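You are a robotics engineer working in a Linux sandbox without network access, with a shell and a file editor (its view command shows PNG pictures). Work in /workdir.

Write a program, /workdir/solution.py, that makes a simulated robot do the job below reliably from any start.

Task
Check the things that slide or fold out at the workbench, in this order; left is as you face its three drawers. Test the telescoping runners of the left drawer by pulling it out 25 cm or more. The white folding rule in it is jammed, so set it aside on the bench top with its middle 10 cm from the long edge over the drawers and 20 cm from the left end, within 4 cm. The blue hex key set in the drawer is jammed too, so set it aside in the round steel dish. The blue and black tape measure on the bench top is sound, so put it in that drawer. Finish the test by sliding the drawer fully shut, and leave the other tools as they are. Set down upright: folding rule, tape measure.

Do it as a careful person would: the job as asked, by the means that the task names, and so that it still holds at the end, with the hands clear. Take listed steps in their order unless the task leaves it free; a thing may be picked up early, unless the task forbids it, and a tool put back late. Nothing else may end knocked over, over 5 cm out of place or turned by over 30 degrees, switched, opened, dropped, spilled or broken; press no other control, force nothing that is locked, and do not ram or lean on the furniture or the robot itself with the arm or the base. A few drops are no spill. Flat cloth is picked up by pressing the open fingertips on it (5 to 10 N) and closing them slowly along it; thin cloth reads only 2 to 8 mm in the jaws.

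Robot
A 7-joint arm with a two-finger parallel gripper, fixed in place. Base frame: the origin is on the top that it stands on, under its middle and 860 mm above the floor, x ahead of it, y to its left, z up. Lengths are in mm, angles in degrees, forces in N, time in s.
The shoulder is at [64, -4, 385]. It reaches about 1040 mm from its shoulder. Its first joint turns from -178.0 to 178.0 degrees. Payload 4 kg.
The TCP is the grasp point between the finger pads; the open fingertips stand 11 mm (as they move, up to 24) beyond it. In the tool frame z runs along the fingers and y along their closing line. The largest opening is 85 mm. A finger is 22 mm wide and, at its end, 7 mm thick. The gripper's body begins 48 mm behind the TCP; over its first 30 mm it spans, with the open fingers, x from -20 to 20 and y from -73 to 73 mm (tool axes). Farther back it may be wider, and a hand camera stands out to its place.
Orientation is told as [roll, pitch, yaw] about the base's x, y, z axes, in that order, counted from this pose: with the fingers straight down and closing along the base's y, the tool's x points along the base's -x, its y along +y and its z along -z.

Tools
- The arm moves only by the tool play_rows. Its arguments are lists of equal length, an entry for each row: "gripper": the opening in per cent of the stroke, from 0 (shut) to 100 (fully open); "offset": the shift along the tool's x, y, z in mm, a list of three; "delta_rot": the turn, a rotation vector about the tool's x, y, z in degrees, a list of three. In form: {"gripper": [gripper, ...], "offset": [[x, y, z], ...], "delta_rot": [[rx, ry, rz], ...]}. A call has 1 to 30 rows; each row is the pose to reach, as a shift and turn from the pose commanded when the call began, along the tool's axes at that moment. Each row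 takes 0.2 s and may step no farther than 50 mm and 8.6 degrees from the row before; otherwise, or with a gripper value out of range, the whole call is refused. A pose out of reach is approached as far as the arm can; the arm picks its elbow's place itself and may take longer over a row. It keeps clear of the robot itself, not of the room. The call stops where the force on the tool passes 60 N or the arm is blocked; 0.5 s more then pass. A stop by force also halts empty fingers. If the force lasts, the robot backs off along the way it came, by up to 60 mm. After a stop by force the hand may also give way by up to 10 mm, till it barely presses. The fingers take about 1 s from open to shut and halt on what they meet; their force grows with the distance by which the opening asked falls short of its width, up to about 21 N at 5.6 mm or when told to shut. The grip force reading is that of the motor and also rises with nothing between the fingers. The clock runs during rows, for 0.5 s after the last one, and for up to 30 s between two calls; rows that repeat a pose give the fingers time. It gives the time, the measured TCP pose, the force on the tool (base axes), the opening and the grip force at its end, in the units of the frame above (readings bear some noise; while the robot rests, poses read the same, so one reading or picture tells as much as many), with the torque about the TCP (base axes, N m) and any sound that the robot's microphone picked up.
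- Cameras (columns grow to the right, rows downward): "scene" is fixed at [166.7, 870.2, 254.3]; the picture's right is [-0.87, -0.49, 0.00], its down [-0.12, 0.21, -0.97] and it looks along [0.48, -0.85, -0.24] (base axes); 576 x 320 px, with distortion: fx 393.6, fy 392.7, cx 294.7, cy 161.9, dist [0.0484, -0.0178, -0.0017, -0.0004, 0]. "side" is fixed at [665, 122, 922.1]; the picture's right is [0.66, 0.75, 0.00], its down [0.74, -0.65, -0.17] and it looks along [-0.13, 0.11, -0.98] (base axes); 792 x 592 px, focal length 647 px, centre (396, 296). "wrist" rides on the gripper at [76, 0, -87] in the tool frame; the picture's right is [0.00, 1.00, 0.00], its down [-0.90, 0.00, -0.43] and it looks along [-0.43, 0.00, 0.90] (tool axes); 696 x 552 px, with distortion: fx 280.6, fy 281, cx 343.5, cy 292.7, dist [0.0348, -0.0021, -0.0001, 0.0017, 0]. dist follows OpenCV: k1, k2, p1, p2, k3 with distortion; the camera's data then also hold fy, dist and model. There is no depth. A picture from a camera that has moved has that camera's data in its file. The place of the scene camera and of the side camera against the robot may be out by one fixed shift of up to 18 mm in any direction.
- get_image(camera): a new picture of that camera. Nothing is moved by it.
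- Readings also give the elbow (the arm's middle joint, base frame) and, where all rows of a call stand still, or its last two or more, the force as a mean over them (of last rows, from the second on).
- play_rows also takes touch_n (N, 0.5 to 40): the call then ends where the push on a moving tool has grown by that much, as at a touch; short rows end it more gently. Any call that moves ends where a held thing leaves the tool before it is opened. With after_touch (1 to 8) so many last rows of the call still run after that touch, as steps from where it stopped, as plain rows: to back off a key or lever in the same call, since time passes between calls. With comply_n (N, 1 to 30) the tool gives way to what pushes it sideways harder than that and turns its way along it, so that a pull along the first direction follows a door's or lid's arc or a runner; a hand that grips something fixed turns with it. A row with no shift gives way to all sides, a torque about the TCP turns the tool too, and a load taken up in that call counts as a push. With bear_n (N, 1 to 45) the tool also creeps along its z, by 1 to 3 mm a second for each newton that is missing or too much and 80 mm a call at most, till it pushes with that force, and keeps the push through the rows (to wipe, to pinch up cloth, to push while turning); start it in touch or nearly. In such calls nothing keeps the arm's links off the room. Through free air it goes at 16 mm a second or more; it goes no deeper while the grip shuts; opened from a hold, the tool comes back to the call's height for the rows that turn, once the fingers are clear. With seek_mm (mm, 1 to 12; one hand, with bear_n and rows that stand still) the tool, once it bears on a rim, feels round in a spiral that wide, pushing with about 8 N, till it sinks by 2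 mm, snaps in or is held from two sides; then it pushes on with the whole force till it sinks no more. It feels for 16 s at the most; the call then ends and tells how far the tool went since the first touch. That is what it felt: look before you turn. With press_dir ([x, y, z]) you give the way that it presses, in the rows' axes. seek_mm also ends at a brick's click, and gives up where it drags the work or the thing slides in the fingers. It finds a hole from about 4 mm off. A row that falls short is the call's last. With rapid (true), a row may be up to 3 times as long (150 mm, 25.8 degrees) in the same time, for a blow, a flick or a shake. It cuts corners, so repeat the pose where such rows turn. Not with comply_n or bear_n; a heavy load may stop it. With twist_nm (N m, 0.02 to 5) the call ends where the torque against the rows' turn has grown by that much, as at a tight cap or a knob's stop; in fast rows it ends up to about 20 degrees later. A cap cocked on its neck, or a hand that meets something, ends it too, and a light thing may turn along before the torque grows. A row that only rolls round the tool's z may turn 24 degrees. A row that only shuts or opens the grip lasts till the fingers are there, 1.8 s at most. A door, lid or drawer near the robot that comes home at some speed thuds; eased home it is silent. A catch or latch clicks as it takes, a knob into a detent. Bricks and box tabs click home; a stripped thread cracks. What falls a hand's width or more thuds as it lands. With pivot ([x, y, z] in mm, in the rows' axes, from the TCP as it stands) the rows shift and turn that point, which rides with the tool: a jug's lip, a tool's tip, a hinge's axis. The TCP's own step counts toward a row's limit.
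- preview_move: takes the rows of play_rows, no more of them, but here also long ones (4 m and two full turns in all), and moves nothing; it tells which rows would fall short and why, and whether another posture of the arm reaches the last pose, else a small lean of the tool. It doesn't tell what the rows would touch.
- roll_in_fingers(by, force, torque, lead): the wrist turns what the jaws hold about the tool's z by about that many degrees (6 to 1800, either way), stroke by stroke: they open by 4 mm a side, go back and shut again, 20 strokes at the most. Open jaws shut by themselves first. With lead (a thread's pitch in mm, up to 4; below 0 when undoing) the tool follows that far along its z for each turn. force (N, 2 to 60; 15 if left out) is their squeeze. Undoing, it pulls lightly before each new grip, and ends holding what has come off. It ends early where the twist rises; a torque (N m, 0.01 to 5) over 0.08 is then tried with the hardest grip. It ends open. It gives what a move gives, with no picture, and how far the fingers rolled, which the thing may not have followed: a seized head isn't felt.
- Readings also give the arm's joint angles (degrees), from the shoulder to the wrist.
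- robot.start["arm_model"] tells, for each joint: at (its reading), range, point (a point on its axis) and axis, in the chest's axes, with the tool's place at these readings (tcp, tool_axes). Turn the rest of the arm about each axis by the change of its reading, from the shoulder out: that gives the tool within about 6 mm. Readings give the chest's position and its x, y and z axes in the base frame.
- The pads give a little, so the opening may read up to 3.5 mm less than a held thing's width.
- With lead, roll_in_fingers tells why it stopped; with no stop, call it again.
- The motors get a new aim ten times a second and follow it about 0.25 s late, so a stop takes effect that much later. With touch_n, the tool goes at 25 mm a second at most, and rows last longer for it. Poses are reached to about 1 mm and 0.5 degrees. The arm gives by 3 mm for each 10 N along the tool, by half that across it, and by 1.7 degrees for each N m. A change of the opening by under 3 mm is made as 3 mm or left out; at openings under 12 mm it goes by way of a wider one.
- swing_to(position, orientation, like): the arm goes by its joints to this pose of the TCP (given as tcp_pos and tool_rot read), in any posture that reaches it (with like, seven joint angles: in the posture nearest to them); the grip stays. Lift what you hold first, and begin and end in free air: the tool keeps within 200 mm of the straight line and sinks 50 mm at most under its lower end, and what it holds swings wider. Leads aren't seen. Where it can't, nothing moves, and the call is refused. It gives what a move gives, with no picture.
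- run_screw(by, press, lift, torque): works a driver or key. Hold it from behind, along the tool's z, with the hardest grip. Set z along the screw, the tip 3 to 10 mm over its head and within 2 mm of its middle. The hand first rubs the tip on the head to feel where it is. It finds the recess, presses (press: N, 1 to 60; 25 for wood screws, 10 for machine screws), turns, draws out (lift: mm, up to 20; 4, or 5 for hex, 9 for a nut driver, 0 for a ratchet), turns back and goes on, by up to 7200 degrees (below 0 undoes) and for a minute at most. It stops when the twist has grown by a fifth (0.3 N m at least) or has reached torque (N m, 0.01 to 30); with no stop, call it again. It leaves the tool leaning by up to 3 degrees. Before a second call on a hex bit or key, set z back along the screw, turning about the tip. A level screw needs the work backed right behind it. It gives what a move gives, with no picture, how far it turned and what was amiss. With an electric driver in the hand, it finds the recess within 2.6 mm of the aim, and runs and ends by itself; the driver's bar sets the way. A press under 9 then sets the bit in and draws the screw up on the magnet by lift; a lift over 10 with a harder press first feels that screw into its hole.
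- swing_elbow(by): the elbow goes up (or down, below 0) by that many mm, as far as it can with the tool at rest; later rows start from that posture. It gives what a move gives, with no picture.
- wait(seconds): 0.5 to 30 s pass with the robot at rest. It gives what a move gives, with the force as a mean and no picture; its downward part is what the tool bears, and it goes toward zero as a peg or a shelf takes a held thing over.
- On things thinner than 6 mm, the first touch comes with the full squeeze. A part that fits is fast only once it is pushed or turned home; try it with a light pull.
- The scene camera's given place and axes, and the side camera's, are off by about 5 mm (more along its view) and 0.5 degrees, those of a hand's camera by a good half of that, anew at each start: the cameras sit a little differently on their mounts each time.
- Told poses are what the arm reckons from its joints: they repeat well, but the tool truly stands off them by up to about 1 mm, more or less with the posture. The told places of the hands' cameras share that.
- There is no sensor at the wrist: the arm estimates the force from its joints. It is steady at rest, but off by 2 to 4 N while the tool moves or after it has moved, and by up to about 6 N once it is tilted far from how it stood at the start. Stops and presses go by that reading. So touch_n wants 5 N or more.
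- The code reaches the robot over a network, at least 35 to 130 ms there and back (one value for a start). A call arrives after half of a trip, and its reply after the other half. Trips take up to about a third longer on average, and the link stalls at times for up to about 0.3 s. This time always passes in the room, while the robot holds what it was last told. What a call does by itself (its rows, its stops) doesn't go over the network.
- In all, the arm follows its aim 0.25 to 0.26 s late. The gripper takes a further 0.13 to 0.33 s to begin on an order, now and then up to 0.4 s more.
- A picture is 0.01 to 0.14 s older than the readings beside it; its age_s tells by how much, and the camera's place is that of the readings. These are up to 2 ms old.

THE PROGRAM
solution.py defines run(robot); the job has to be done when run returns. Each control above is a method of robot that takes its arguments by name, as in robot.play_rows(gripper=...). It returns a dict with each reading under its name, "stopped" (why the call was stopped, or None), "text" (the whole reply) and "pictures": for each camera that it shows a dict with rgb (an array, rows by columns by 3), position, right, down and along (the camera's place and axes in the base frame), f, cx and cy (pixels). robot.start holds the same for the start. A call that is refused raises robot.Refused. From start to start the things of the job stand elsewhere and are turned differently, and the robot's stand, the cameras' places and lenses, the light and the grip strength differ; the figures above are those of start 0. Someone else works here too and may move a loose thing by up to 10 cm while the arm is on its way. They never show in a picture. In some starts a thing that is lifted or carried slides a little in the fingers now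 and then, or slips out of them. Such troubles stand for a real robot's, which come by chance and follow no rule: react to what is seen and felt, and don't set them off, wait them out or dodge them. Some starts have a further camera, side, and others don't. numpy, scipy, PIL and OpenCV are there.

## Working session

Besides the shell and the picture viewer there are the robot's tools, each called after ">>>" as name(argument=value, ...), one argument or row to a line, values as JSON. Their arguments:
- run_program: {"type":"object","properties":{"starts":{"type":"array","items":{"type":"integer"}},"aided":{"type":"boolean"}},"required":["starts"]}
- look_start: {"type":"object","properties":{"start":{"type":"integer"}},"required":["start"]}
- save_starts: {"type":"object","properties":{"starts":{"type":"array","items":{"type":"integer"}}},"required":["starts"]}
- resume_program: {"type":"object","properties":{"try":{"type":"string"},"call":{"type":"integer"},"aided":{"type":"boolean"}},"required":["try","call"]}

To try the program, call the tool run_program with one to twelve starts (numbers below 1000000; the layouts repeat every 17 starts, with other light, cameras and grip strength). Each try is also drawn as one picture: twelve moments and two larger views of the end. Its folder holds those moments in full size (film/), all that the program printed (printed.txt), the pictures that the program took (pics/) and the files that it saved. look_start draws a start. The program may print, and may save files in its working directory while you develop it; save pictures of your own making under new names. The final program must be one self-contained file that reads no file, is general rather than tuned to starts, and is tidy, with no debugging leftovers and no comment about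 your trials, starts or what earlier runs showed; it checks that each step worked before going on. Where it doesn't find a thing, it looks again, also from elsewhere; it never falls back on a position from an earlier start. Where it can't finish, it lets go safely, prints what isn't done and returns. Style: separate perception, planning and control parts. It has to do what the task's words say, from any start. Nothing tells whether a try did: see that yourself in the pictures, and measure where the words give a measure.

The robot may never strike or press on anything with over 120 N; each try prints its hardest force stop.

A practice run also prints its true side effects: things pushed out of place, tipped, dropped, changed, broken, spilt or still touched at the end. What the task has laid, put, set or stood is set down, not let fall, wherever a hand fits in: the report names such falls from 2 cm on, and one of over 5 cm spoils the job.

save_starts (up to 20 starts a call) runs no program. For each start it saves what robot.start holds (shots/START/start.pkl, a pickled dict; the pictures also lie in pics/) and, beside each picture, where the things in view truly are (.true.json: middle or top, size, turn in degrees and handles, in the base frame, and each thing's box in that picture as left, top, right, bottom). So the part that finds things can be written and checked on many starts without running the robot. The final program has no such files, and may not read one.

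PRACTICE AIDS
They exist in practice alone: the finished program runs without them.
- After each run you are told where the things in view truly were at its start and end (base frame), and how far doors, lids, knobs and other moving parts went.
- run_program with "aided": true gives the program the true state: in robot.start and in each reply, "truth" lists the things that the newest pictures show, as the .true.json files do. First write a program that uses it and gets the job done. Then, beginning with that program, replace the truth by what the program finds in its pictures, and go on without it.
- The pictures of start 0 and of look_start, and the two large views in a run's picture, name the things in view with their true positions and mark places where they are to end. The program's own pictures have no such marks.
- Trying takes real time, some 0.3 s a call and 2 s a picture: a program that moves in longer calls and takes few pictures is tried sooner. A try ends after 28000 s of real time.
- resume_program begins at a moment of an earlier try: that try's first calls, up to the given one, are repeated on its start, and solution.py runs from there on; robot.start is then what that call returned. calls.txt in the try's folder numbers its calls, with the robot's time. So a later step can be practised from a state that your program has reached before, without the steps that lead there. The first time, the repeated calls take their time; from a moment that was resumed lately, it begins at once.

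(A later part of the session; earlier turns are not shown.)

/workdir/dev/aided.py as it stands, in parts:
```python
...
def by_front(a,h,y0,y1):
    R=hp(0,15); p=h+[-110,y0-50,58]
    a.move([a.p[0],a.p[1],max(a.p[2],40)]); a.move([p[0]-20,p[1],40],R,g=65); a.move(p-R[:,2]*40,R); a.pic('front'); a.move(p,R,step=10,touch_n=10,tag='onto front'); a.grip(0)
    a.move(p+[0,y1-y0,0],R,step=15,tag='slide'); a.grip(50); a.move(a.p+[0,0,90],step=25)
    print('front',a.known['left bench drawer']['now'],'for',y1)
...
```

```bash
cd /workdir; cut -c1-230 runs/006_start3/log.txt
```

```text
1.3  [618.2, -111.4, 300.9] [0.0, -0.2, 0.0] F[0.3, -0.6, 0.9] op 85.2 0.1 q[9.2, 43.8, 42.1, 69.5, -28.6, 76.6, -149.1] None  
10.3  [701.0, -10.6, 299.8] [-0.3, 29.7, 179.7] F[0.7, -0.7, 1.9] op 85.2 0.1 q[-9.1, 33.1, -12.0, 90.5, 13.1, 27.7, -9.5] None  
12.9  [639.6, 288.7, 118.1] [23.4, 28.3, -168.8] F[0.1, -1.0, 1.2] op 85.2 0.1 q[55.1, 60.7, 24.5, 79.6, 24.3, 34.7, -58.3] None  
14.5  [590.3, 270.9, -9.1] [47.5, 29.3, -151.4] F[0.7, 0.4, 1.4] op 85.2 0.1 q[72.3, 85.1, 37.1, 78.5, 28.3, 34.2, -74.4] None  
16.3  [570.0, 279.9, -70.4] [75.3, 14.3, -136.9] F[1.3, -0.3, 3.4] op 85.2 0.1 q[73.0, 108.3, 36.9, 45.6, 30.5, 69.3, -62.9] None  
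17.9  [585.1, 217.0, -63.6] [57.0, 28.9, -143.4] F[0.6, 0.6, 0.8] op 34.4 0.0 q[76.6, 97.8, 42.0, 80.2, 31.3, 29.7, -83.6] None  
18.9  [625.9, 187.3, -91.3] [56.4, 28.7, -144.3] F[0.2, 0.6, 1.2] op 34.4 0.0 q[70.3, 101.6, 43.4, 75.0, 31.7, 27.7, -82.7] None  
20.9 onto handle [649.4, 168.9, -107.4] [56.4, 28.6, -143.9] F[-0.1, -0.1, 1.5] op 34.4 0.0 q[67.1, 104.3, 45.0, 72.0, 32.2, 26.0, -82.7] None  
22.6 grip [649.6, 169.0, -107.5] [56.3, 28.6, -143.8] F[-0.2, 0.0, 1.7] op 9.6 44.8 q[67.1, 104.3, 45.0, 72.1, 32.2, 25.8, -82.7] None  
25.6 pull [649.8, 336.6, -107.0] [50.1, 32.3, -147.2] F[-2.9, -4.6, 6.1] op 9.6 44.8 q[64.4, 103.2, 36.5, 42.8, 26.7, 49.4, -72.4] None  
27.5 grip [649.8, 336.6, -107.0] [50.0, 32.2, -147.1] F[0.4, -0.5, 1.6] op 34.0 0.0 q[64.5, 103.1, 36.5, 43.2, 26.7, 49.0, -72.4] None  
29.0  [592.9, 376.2, -65.1] [50.0, 33.1, -147.2] F[0.5, 1.1, 3.1] op 34.0 0.1 q[72.5, 97.2, 35.4, 51.1, 25.7, 51.0, -74.7] None  
30.2  [592.8, 376.2, 5.0] [50.0, 33.1, -147.2] F[0.9, 0.0, 2.4] op 34.0 0.1 q[74.3, 88.4, 36.0, 60.3, 26.8, 48.9, -72.2] None  
31.0  [593.0, 376.1, 40.0] [49.9, 33.1, -147.3] F[0.8, 0.1, 2.4] op 34.0 0.1 q[74.9, 84.3, 36.3, 63.7, 27.3, 48.7, -70.7] None  
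33.4  [550.1, 287.9, 40.9] [0.4, 15.2, -179.6] F[1.0, -0.1, 1.0] op 55.2 0.2 q[38.2, 56.6, 4.9, 95.0, 17.3, 17.1, -51.7] None  
34.4  [560.1, 288.8, -12.4] [-0.1, 15.0, 179.7] F[1.1, -0.5, 1.4] op 55.2 0.0 q[37.8, 63.6, 5.6, 91.6, 16.7, 13.2, -52.0] None  
36.8 onto front [569.5, 287.6, -51.5] [0.0, 15.0, -179.8] F[0.1, -0.4, 2.4] op 55.2 0.0 q[37.1, 68.9, 5.7, 88.0, 16.7, 11.4, -51.4] None  
38.5 grip [569.2, 288.1, -51.8] [-0.1, 15.0, -180.0] F[-0.2, 0.6, 2.8] op 18.0 44.7 q[37.1, 68.9, 5.7, 88.0, 16.6, 11.3, -51.5] None  
40.9 slide [569.5, 413.0, -51.9] [0.4, 14.5, 179.9] F[-0.7, -5.1, 2.9] op 18.0 44.8 q[45.6, 74.7, 3.8, 67.4, 14.4, 28.7, -57.2] None  
42.8 grip [569.5, 412.9, -51.9] [0.3, 14.6, 179.9] F[1.1, -1.1, 1.3] op 49.6 0.0 q[45.6, 74.6, 3.8, 67.6, 14.5, 28.5, -57.2] None  
44.2  [569.3, 416.1, 38.1] [0.0, 14.8, 179.8] F[0.6, -0.3, 0.4] op 49.6 0.1 q[45.4, 64.7, 3.0, 71.4, 13.8, 34.0, -55.3] None  
45.4  [569.9, 416.9, 101.7] [-0.1, 14.9, 179.8] F[0.7, 1.2, 1.5] op 49.6 0.2 q[45.1, 58.5, 2.2, 71.8, 13.2, 39.6, -53.7] None  
46.8  [620.4, 291.4, 99.5] [0.1, 19.7, -179.5] F[0.6, -0.2, 1.2] op 85.2 0.0 q[35.1, 53.9, 4.6, 86.5, 16.9, 24.0, -47.0] None  
47.8  [620.0, 290.5, 99.9] [0.3, 19.8, -179.6] F[1.1, -0.9, 0.6] op 85.2 0.1 q[35.3, 53.8, 4.9, 86.6, 16.9, 24.0, -47.2] None  
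48.8  [688.5, 312.7, 99.4] [-10.5, 19.6, 176.4] F[0.6, -0.4, 1.0] op 85.2 0.1 q[23.2, 58.9, -6.4, 75.2, 13.4, 24.5, -38.4] None  
50.2 above [689.6, 312.8, 12.5] [-11.0, 19.9, 176.2] F[0.6, -1.7, 1.7] op 85.2 0.0 q[24.1, 67.8, -4.4, 73.9, 13.3, 16.1, -38.9] None  
51.9 pre [721.1, 327.6, -76.3] [-10.4, 19.7, 176.3] F[0.9, -0.4, 0.9] op 45.2 0.2 q[24.7, 81.5, -4.3, 57.8, 12.7, 18.9, -37.5] None  
54.9 down [739.5, 337.2, -127.3] [-10.9, 19.6, 176.2] F[0.3, 0.0, 1.5] op 45.2 0.0 q[23.8, 90.6, -7.5, 45.0, 15.7, 22.7, -37.5] None  
56.5 grip [739.6, 337.0, -127.3] [-10.9, 19.6, 176.2] F[0.7, 0.1, 1.2] op 16.8 45.0 q[23.8, 90.6, -7.4, 45.1, 15.7, 22.7, -37.5] None ([-4.0, -0.0, 16.0], 180.0, 10) 
59.5 lift [740.7, 337.6, 70.6] [-10.9, 19.6, 176.2] F[2.4, -0.9, 0.0] op 16.8 44.8 q[22.8, 68.3, -8.4, 58.5, 13.7, 31.7, -36.6] None ([-4.0, 0.0, 15.0], 180.0, 10) 
63.1 carry [820.8, 41.0, 69.6] [-0.1, 20.2, -179.7] F[0.1, 0.2, 0.2] op 16.8 45.1 q[-1.2, 70.0, -11.9, 54.1, 18.9, 37.2, -13.8] None ([-6.0, 0.0, 20.0], -180.0, 1) 
64.7 lower [819.8, 39.3, 53.0] [-0.1, 19.7, 179.8] F[0.6, -1.5, 0.6] op 16.8 44.8 q[-1.1, 71.6, -11.5, 53.3, 18.8, 36.8, -14.1] None ([-7.0, 0.0, 20.0], 180.0, 0) 
67.7 set [819.8, 39.7, 38.6] [0.3, 19.7, 179.9] F[0.9, -1.5, 2.7] op 16.8 44.8 q[-0.6, 73.0, -10.8, 52.9, 18.9, 35.8, -14.5] stopped in row 12: the force on the tool changed by as much as was asked; the commanded pose now lies on 
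69.1 grip [819.5, 39.5, 38.5] [0.2, 20.1, 179.9] F[1.3, -1.3, 2.8] op 45.2 0.0 q[-0.6, 72.8, -10.7, 53.7, 19.0, 34.8, -14.7] None  
70.6  [802.1, 39.5, 85.2] [0.2, 20.2, 179.9] F[1.5, -0.8, 1.5] op 45.2 0.0 q[-0.9, 66.0, -10.6, 60.3, 18.6, 35.0, -15.3] None  
71.9  [802.6, 40.0, 99.7] [0.2, 20.2, 179.9] F[0.4, 0.5, 1.4] op 85.2 0.1 q[-1.0, 64.8, -10.9, 60.2, 18.3, 36.4, -15.1] None  
72.9  [802.5, 39.9, 100.6] [0.2, 20.1, 179.9] F[0.3, 0.4, 1.3] op 85.2 0.1 q[-1.0, 64.7, -10.9, 60.2, 18.3, 36.5, -15.0] None  
75.1  [619.3, 289.4, 99.5] [0.2, 20.2, -179.7] F[1.5, -0.9, 1.1] op 85.2 0.0 q[36.0, 53.7, 5.9, 87.4, 16.1, 22.9, -46.9] None  
76.1  [619.5, 289.6, 99.3] [0.1, 20.1, -179.7] F[1.4, -1.2, 0.7] op 85.2 0.0 q[35.7, 53.7, 5.7, 87.3, 16.1, 23.0, -46.7] None  
77.5  [536.7, 306.8, 99.8] [-7.9, 5.1, 179.1] F[1.5, -0.2, 1.6] op 85.2 0.0 q[23.1, 51.7, -12.2, 90.5, 10.6, 30.4, -39.3] None  
79.5 above [536.6, 305.8, 15.7] [-8.3, 4.7, 179.5] F[1.7, -0.8, 0.5] op 85.2 0.1 q[23.6, 61.0, -10.5, 89.7, 11.3, 22.0, -38.4] None  
81.2 pre [545.4, 319.0, -78.8] [-7.7, 5.0, 179.1] F[1.1, -1.3, 0.4] op 62.0 0.0 q[26.6, 73.1, -7.8, 81.9, 10.9, 17.3, -39.0] None  
84.2 down [549.9, 327.6, -132.8] [-8.1, 4.9, 179.6] F[0.4, -1.4, 1.6] op 62.0 0.1 q[26.9, 80.4, -8.0, 75.6, 10.8, 16.2, -37.9] None  
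85.9 grip [550.2, 327.0, -132.3] [-7.9, 4.9, 179.6] F[0.6, -2.4, 2.7] op 36.0 44.8 q[27.0, 80.3, -7.9, 75.6, 10.8, 16.4, -38.0] None ([-0.0, 1.0, 13.0], -180.0, 7) 
88.5 lift [550.2, 326.4, 100.4] [-8.1, 5.0, 179.6] F[1.9, -0.5, 0.6] op 0.8 0.8 q[24.2, 53.5, -12.4, 85.5, 10.1, 33.5, -39.0] stopped in row 10: the held thing left the tool; the commanded pose is now the measured one ([-23.0, 15.
90.5 grip [550.4, 326.6, 100.6] [-8.1, 4.9, 179.6] F[1.9, -0.5, 0.5] op 85.2 0.1 q[24.1, 53.6, -12.4, 85.4, 10.1, 33.6, -38.9] None  
91.3  [550.0, 326.1, 130.2] [-8.1, 4.9, 179.6] F[1.3, -0.9, -0.1] op 85.2 0.0 q[23.8, 50.6, -13.0, 85.0, 9.4, 36.9, -38.6] None  
92.3  [550.2, 326.2, 129.9] [-8.1, 4.9, 179.6] F[1.2, -0.7, 0.2] op 85.2 0.0 q[23.8, 50.7, -13.0, 84.9, 9.5, 37.0, -38.6] None  
93.2  [536.0, 325.0, 130.2] [-8.1, 5.0, -179.9] F[1.2, -1.2, 0.1] op 85.2 0.0 q[24.3, 49.4, -12.9, 87.9, 9.6, 35.2, -39.0] None  
94.6 above [536.1, 325.2, 14.4] [-8.0, 5.1, -179.4] F[0.5, -0.7, 1.6] op 85.2 0.1 q[26.1, 61.7, -9.8, 87.6, 10.8, 22.9, -38.8] None  
96.2 pre [544.2, 338.7, -79.1] [-7.9, 4.8, -179.8] F[0.5, 0.0, 1.6] op 62.4 0.1 q[28.1, 73.8, -8.1, 79.5, 10.3, 19.1, -38.9] None  
99.1 down [548.9, 345.4, -132.4] [-7.9, 4.9, -179.8] F[0.8, 0.9, 2.5] op 62.4 0.0 q[28.9, 80.9, -7.7, 73.3, 10.1, 18.1, -38.5] None  
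100.8 grip [549.7, 345.8, -131.0] [-8.2, 5.0, -179.8] F[1.8, 0.2, 3.3] op 36.0 45.2 q[28.7, 80.7, -7.9, 73.5, 10.1, 17.8, -38.3] None ([-1.0, 1.0, 14.0], -179.0, 8) 
103.4 lift [549.4, 345.4, 98.2] [-8.2, 4.8, -179.8] F[0.5, -0.2, -1.6] op 36.0 45.2 q[26.2, 54.6, -11.9, 83.1, 9.2, 34.7, -39.1] None ([-1.0, 0.0, 13.0], -179.0, 8) 
107.0 carry [570.6, 0.8, 99.7] [-0.1, 5.0, -179.8] F[0.6, 0.3, -1.4] op 36.0 44.6 q[-7.4, 48.2, -11.5, 98.7, 17.3, 29.6, -14.5] None ([-1.0, -0.0, 14.0], -180.0, 0) 
108.2 lower [570.2, -0.8, 51.8] [0.0, 5.1, -179.9] F[0.6, 0.3, -0.7] op 36.0 44.4 q[-6.1, 53.7, -9.1, 98.9, 18.3, 23.7, -15.4] None ([-0.0, 0.0, 14.0], -180.0, 0) 
110.5 set [570.4, 0.2, 41.7] [0.0, 5.1, -179.8] F[0.9, -0.3, -0.5] op 36.0 44.8 q[-5.7, 54.8, -8.7, 98.7, 18.3, 22.7, -15.5] stopped in row 8: the force on the tool changed by as much as was asked; the commanded pose now lies on t
111.8 grip [570.6, 0.1, 41.9] [0.0, 5.1, -179.8] F[0.9, -0.2, 1.5] op 52.4 0.0 q[-5.7, 54.8, -8.7, 98.7, 18.3, 22.7, -15.5] None  
113.2  [565.3, 0.4, 92.0] [0.0, 5.1, 179.7] F[0.4, -0.2, 0.3] op 52.4 0.1 q[-6.7, 48.6, -10.4, 100.0, 17.0, 27.7, -14.9] None  
114.5  [565.3, 0.3, 99.3] [0.0, 5.2, 179.7] F[0.3, -0.4, 0.6] op 85.2 0.0 q[-6.9, 47.8, -10.6, 100.0, 16.7, 28.6, -14.6] None  
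115.5  [565.4, 0.3, 100.0] [0.0, 5.2, 179.7] F[0.4, -0.7, 0.1] op 85.2 0.0 q[-6.9, 47.6, -10.7, 100.0, 16.7, 28.7, -14.6] None  
117.8  [620.0, 289.8, 98.9] [0.4, 19.7, -179.8] F[0.9, -1.0, 2.0] op 85.2 0.0 q[36.6, 54.0, 7.0, 86.6, 13.3, 23.8, -44.7] None  
120.9  [658.7, 20.9, 198.0] [-0.2, 19.9, -180.0] F[1.2, -0.5, 1.2] op 85.2 0.1 q[-4.3, 40.4, -10.1, 94.3, 16.0, 26.7, -15.4] None  
122.6  [659.5, 20.1, 198.5] [-0.2, 20.0, -180.0] F[1.1, -0.5, 1.2] op 85.2 0.1 q[-4.4, 40.4, -10.2, 94.2, 16.0, 26.7, -15.4] None  
123.9  [693.1, -80.2, 198.9] [-0.4, 15.2, -179.9] F[1.1, 1.4, 2.2] op 85.2 0.0 q[-17.1, 47.0, -15.6, 79.0, 13.7, 40.7, -1.2] None  
124.7 above [694.4, -79.9, 177.1] [0.3, 15.3, 179.7] F[0.9, 0.0, 1.2] op 85.2 0.0 q[-15.8, 48.7, -14.0, 79.9, 14.4, 37.8, -2.7] None  
126.5 pre [715.5, -79.8, 95.2] [0.3, 14.7, -179.8] F[0.9, 0.8, 1.1] op 65.2 0.0 q[-14.2, 58.3, -12.1, 75.8, 15.3, 32.5, -2.6] None  
129.5 down [729.6, -80.2, 42.3] [-0.3, 15.0, -180.0] F[1.1, -0.2, 2.1] op 65.2 0.0 q[-13.8, 64.9, -11.5, 72.1, 15.3, 29.4, -2.2] None  
131.1 grip [729.5, -80.3, 41.8] [-0.3, 15.1, -180.0] F[1.0, 0.1, 2.3] op 32.0 44.5 q[-13.7, 64.9, -11.4, 72.1, 15.4, 29.3, -2.2] None ([-2.0, -0.0, 8.0], -180.0, 0) 
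133.1 lift [730.1, -80.6, 111.1] [-0.3, 15.0, -180.0] F[0.5, -0.9, -1.1] op 32.0 44.7 q[-15.1, 58.5, -14.1, 72.2, 15.9, 36.1, -2.5] None ([-1.0, -1.0, 8.0], -180.0, 0) 
137.8 carry [590.2, 290.7, 108.7] [0.0, 15.1, -179.9] F[1.0, -0.9, -1.0] op 32.0 44.7 q[34.0, 51.6, 2.1, 87.6, 13.5, 28.7, -44.0] None ([-1.0, 1.0, 9.0], -180.0, 1) 
140.7 lower [589.4, 289.1, -99.2] [0.1, 15.0, -179.9] F[1.2, -1.1, -1.8] op 32.0 45.3 q[36.4, 75.9, 6.4, 80.6, 12.2, 11.7, -47.1] None ([-1.0, 0.0, 8.0], 180.0, 1) 
144.0 set [590.1, 290.6, -119.3] [0.1, 14.9, -179.9] F[1.4, -2.0, -0.2] op 32.0 45.7 q[36.5, 78.5, 6.6, 78.4, 11.8, 11.2, -47.2] stopped in row 14: the force on the tool changed by as much as was asked; the commanded pose now lies
145.5 grip [590.7, 289.4, -119.3] [0.1, 14.9, -179.9] F[1.7, -1.4, 1.6] op 55.2 0.1 q[36.4, 78.5, 6.6, 78.5, 11.8, 11.1, -47.1] None  
146.9  [577.7, 289.6, -71.2] [0.1, 15.0, -179.9] F[1.1, -0.7, -0.5] op 55.2 0.1 q[37.5, 71.8, 6.8, 84.9, 11.5, 11.4, -47.0] None  
149.3  [577.2, 289.5, 99.0] [0.1, 14.9, -179.9] F[-0.1, 0.2, 1.9] op 85.2 0.2 q[36.0, 51.7, 4.4, 90.1, 10.9, 26.2, -42.9] None  
150.3  [577.3, 289.6, 99.3] [0.1, 14.9, -179.9] F[-0.2, 0.2, 1.9] op 85.2 0.0 q[36.0, 51.7, 4.4, 90.2, 10.9, 26.2, -42.9] None  
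152.5  [550.9, 409.9, 41.4] [0.1, 14.9, -179.9] F[0.6, -0.1, 1.8] op 55.2 0.0 q[48.7, 62.8, 7.4, 76.3, 8.0, 30.9, -52.3] None  
154.2  [559.0, 411.9, -12.6] [-0.1, 15.0, 179.6] F[0.6, 0.2, 1.3] op 55.2 0.1 q[48.4, 69.3, 7.8, 72.8, 7.5, 27.8, -53.0] None  
156.7 onto front [570.3, 410.2, -51.0] [-0.1, 15.0, -179.9] F[1.2, -0.9, 2.1] op 55.2 0.0 q[47.2, 74.3, 7.6, 69.0, 7.5, 26.5, -52.1] None  
158.3 grip [570.3, 412.8, -50.3] [-0.3, 15.1, -180.0] F[1.3, 1.3, 1.5] op 18.0 45.0 q[47.3, 74.2, 7.5, 68.9, 7.4, 26.4, -52.2] None  
161.1 slide [570.4, 249.1, -50.2] [-0.5, 15.4, -180.0] F[1.2, 3.2, 1.1] op 18.0 45.4 q[34.2, 67.7, 7.0, 93.0, 11.3, 6.2, -43.4] None  
162.6 grip [569.8, 246.3, -50.6] [0.1, 14.9, -179.8] F[0.5, -0.8, 1.2] op 49.6 0.1 q[34.1, 67.8, 7.0, 92.6, 11.4, 7.3, -43.2] None  
164.0  [569.3, 245.1, 38.6] [0.1, 14.8, -179.9] F[0.8, -1.1, 1.5] op 49.6 0.0 q[32.5, 56.4, 4.7, 96.3, 14.1, 14.9, -43.5] None  
166.3  [586.8, 341.1, -58.0] [50.0, 32.9, -147.3] F[0.8, 0.4, 1.1] op 33.6 0.0 q[77.5, 96.9, 44.0, 62.4, 15.0, 41.8, -70.9] None  
167.4  [625.6, 315.2, -88.5] [50.0, 32.9, -147.4] F[0.9, 0.8, 2.0] op 33.6 0.1 q[72.1, 101.0, 45.0, 57.6, 15.4, 39.9, -70.7] None  
169.4 onto handle [650.1, 299.4, -107.9] [50.0, 32.8, -146.9] F[0.6, 0.2, 1.0] op 33.6 0.0 q[68.6, 103.8, 45.8, 53.7, 15.9, 39.0, -70.4] None  
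171.0 grip [650.0, 298.3, -106.2] [50.1, 32.7, -146.7] F[-0.6, -1.4, 3.4] op 9.6 44.9 q[68.7, 103.6, 45.8, 54.5, 16.0, 38.4, -70.3] None  
173.2 push [650.0, 187.8, -107.1] [55.7, 29.3, -143.9] F[1.7, 3.4, 5.2] op 9.6 44.9 q[69.8, 106.1, 49.7, 70.2, 18.1, 25.8, -72.7] None  
176.7 home [649.8, 169.2, -107.3] [56.7, 28.7, -143.3] F[3.2, 11.1, 3.1] op 9.6 45.1 q[69.9, 107.1, 50.6, 72.2, 18.3, 23.8, -73.2] None  
178.5 grip [649.8, 169.3, -107.3] [56.8, 28.7, -143.2] F[2.1, 1.5, 1.4] op 34.0 0.0 q[69.9, 107.1, 50.6, 72.3, 18.3, 23.8, -73.2] None  
180.1  [593.0, 198.7, -71.3] [57.2, 28.4, -144.0] F[0.9, 0.0, 1.5] op 34.0 0.1 q[78.0, 101.7, 48.0, 80.3, 17.2, 26.3, -73.3] None  
181.3  [592.6, 198.7, -1.5] [57.2, 28.4, -144.0] F[1.0, -0.9, 3.0] op 34.0 0.1 q[79.3, 93.4, 49.6, 88.7, 19.1, 23.7, -69.6] None  
182.9  [639.9, 290.1, 120.4] [22.9, 27.9, -168.8] F[0.8, 0.5, 1.8] op 34.0 0.0 q[58.0, 61.6, 30.7, 79.5, 13.7, 33.6, -50.0] None  
185.1  [659.8, 60.1, 250.0] [0.0, 25.2, -179.9] F[1.3, -0.2, 1.1] op 84.8 0.0 q[7.2, 33.7, 0.1, 97.0, 7.0, 24.5, -12.7] None  
```

View /workdir/runs/006_start3/film.png

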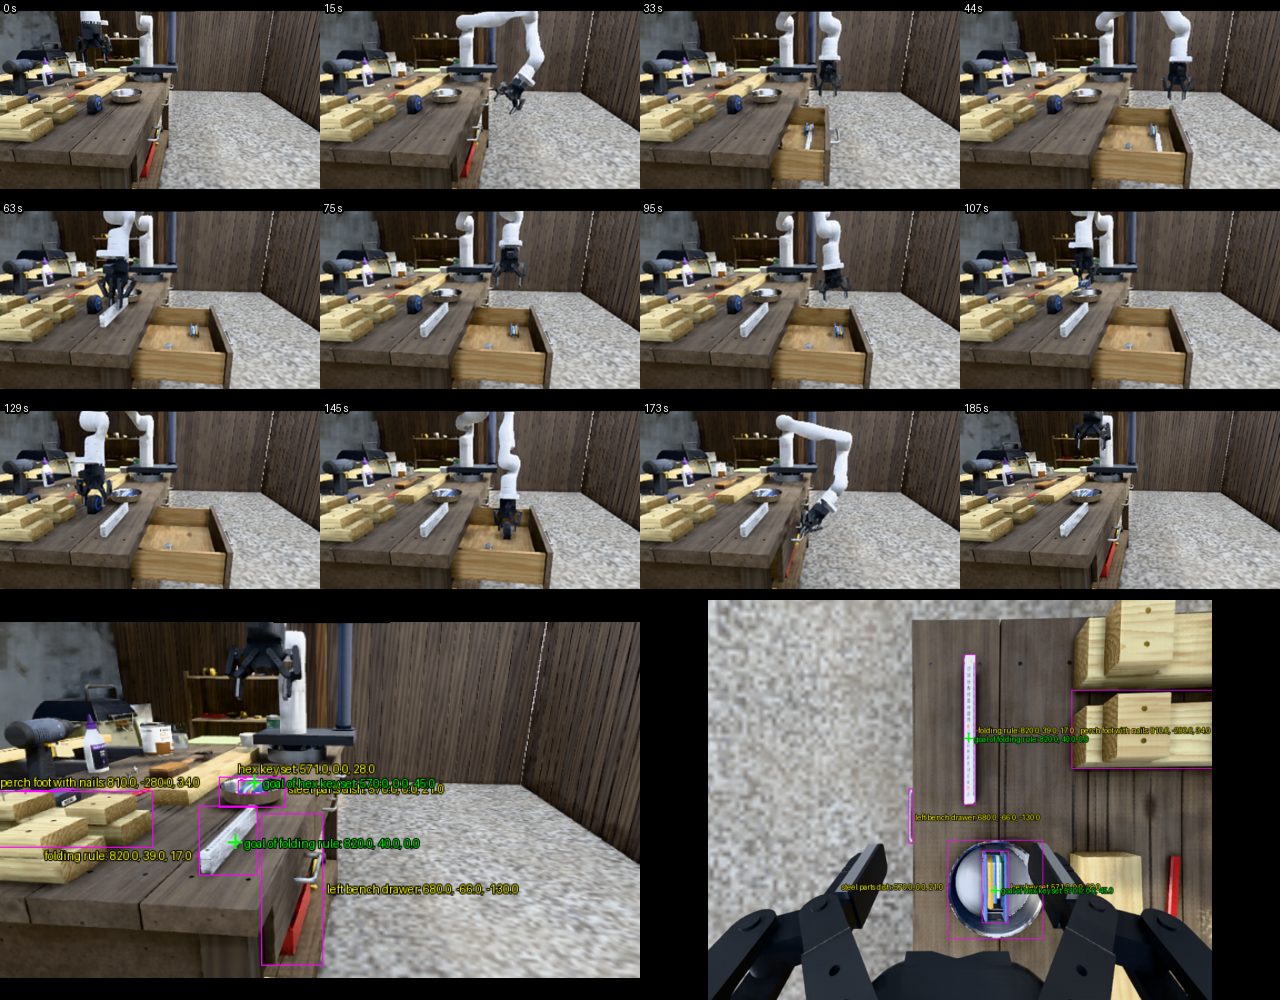

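```bash
cd /workdir; sed -i 's/np.array(a.known\[.steel parts dish.\]\[.centre.\])\*\[1,1,0\]+\[0,0,3\]/np.array(a.known["steel parts dish"]["centre"])*[1,1,0]+[0,0,14]/; s/p=h+\[-110,y0-50,58\]/p=h+[-110,y0-48,58]/' dev/aided.py; cp dev/aided.py solution.py
```

```text
(no output)
```

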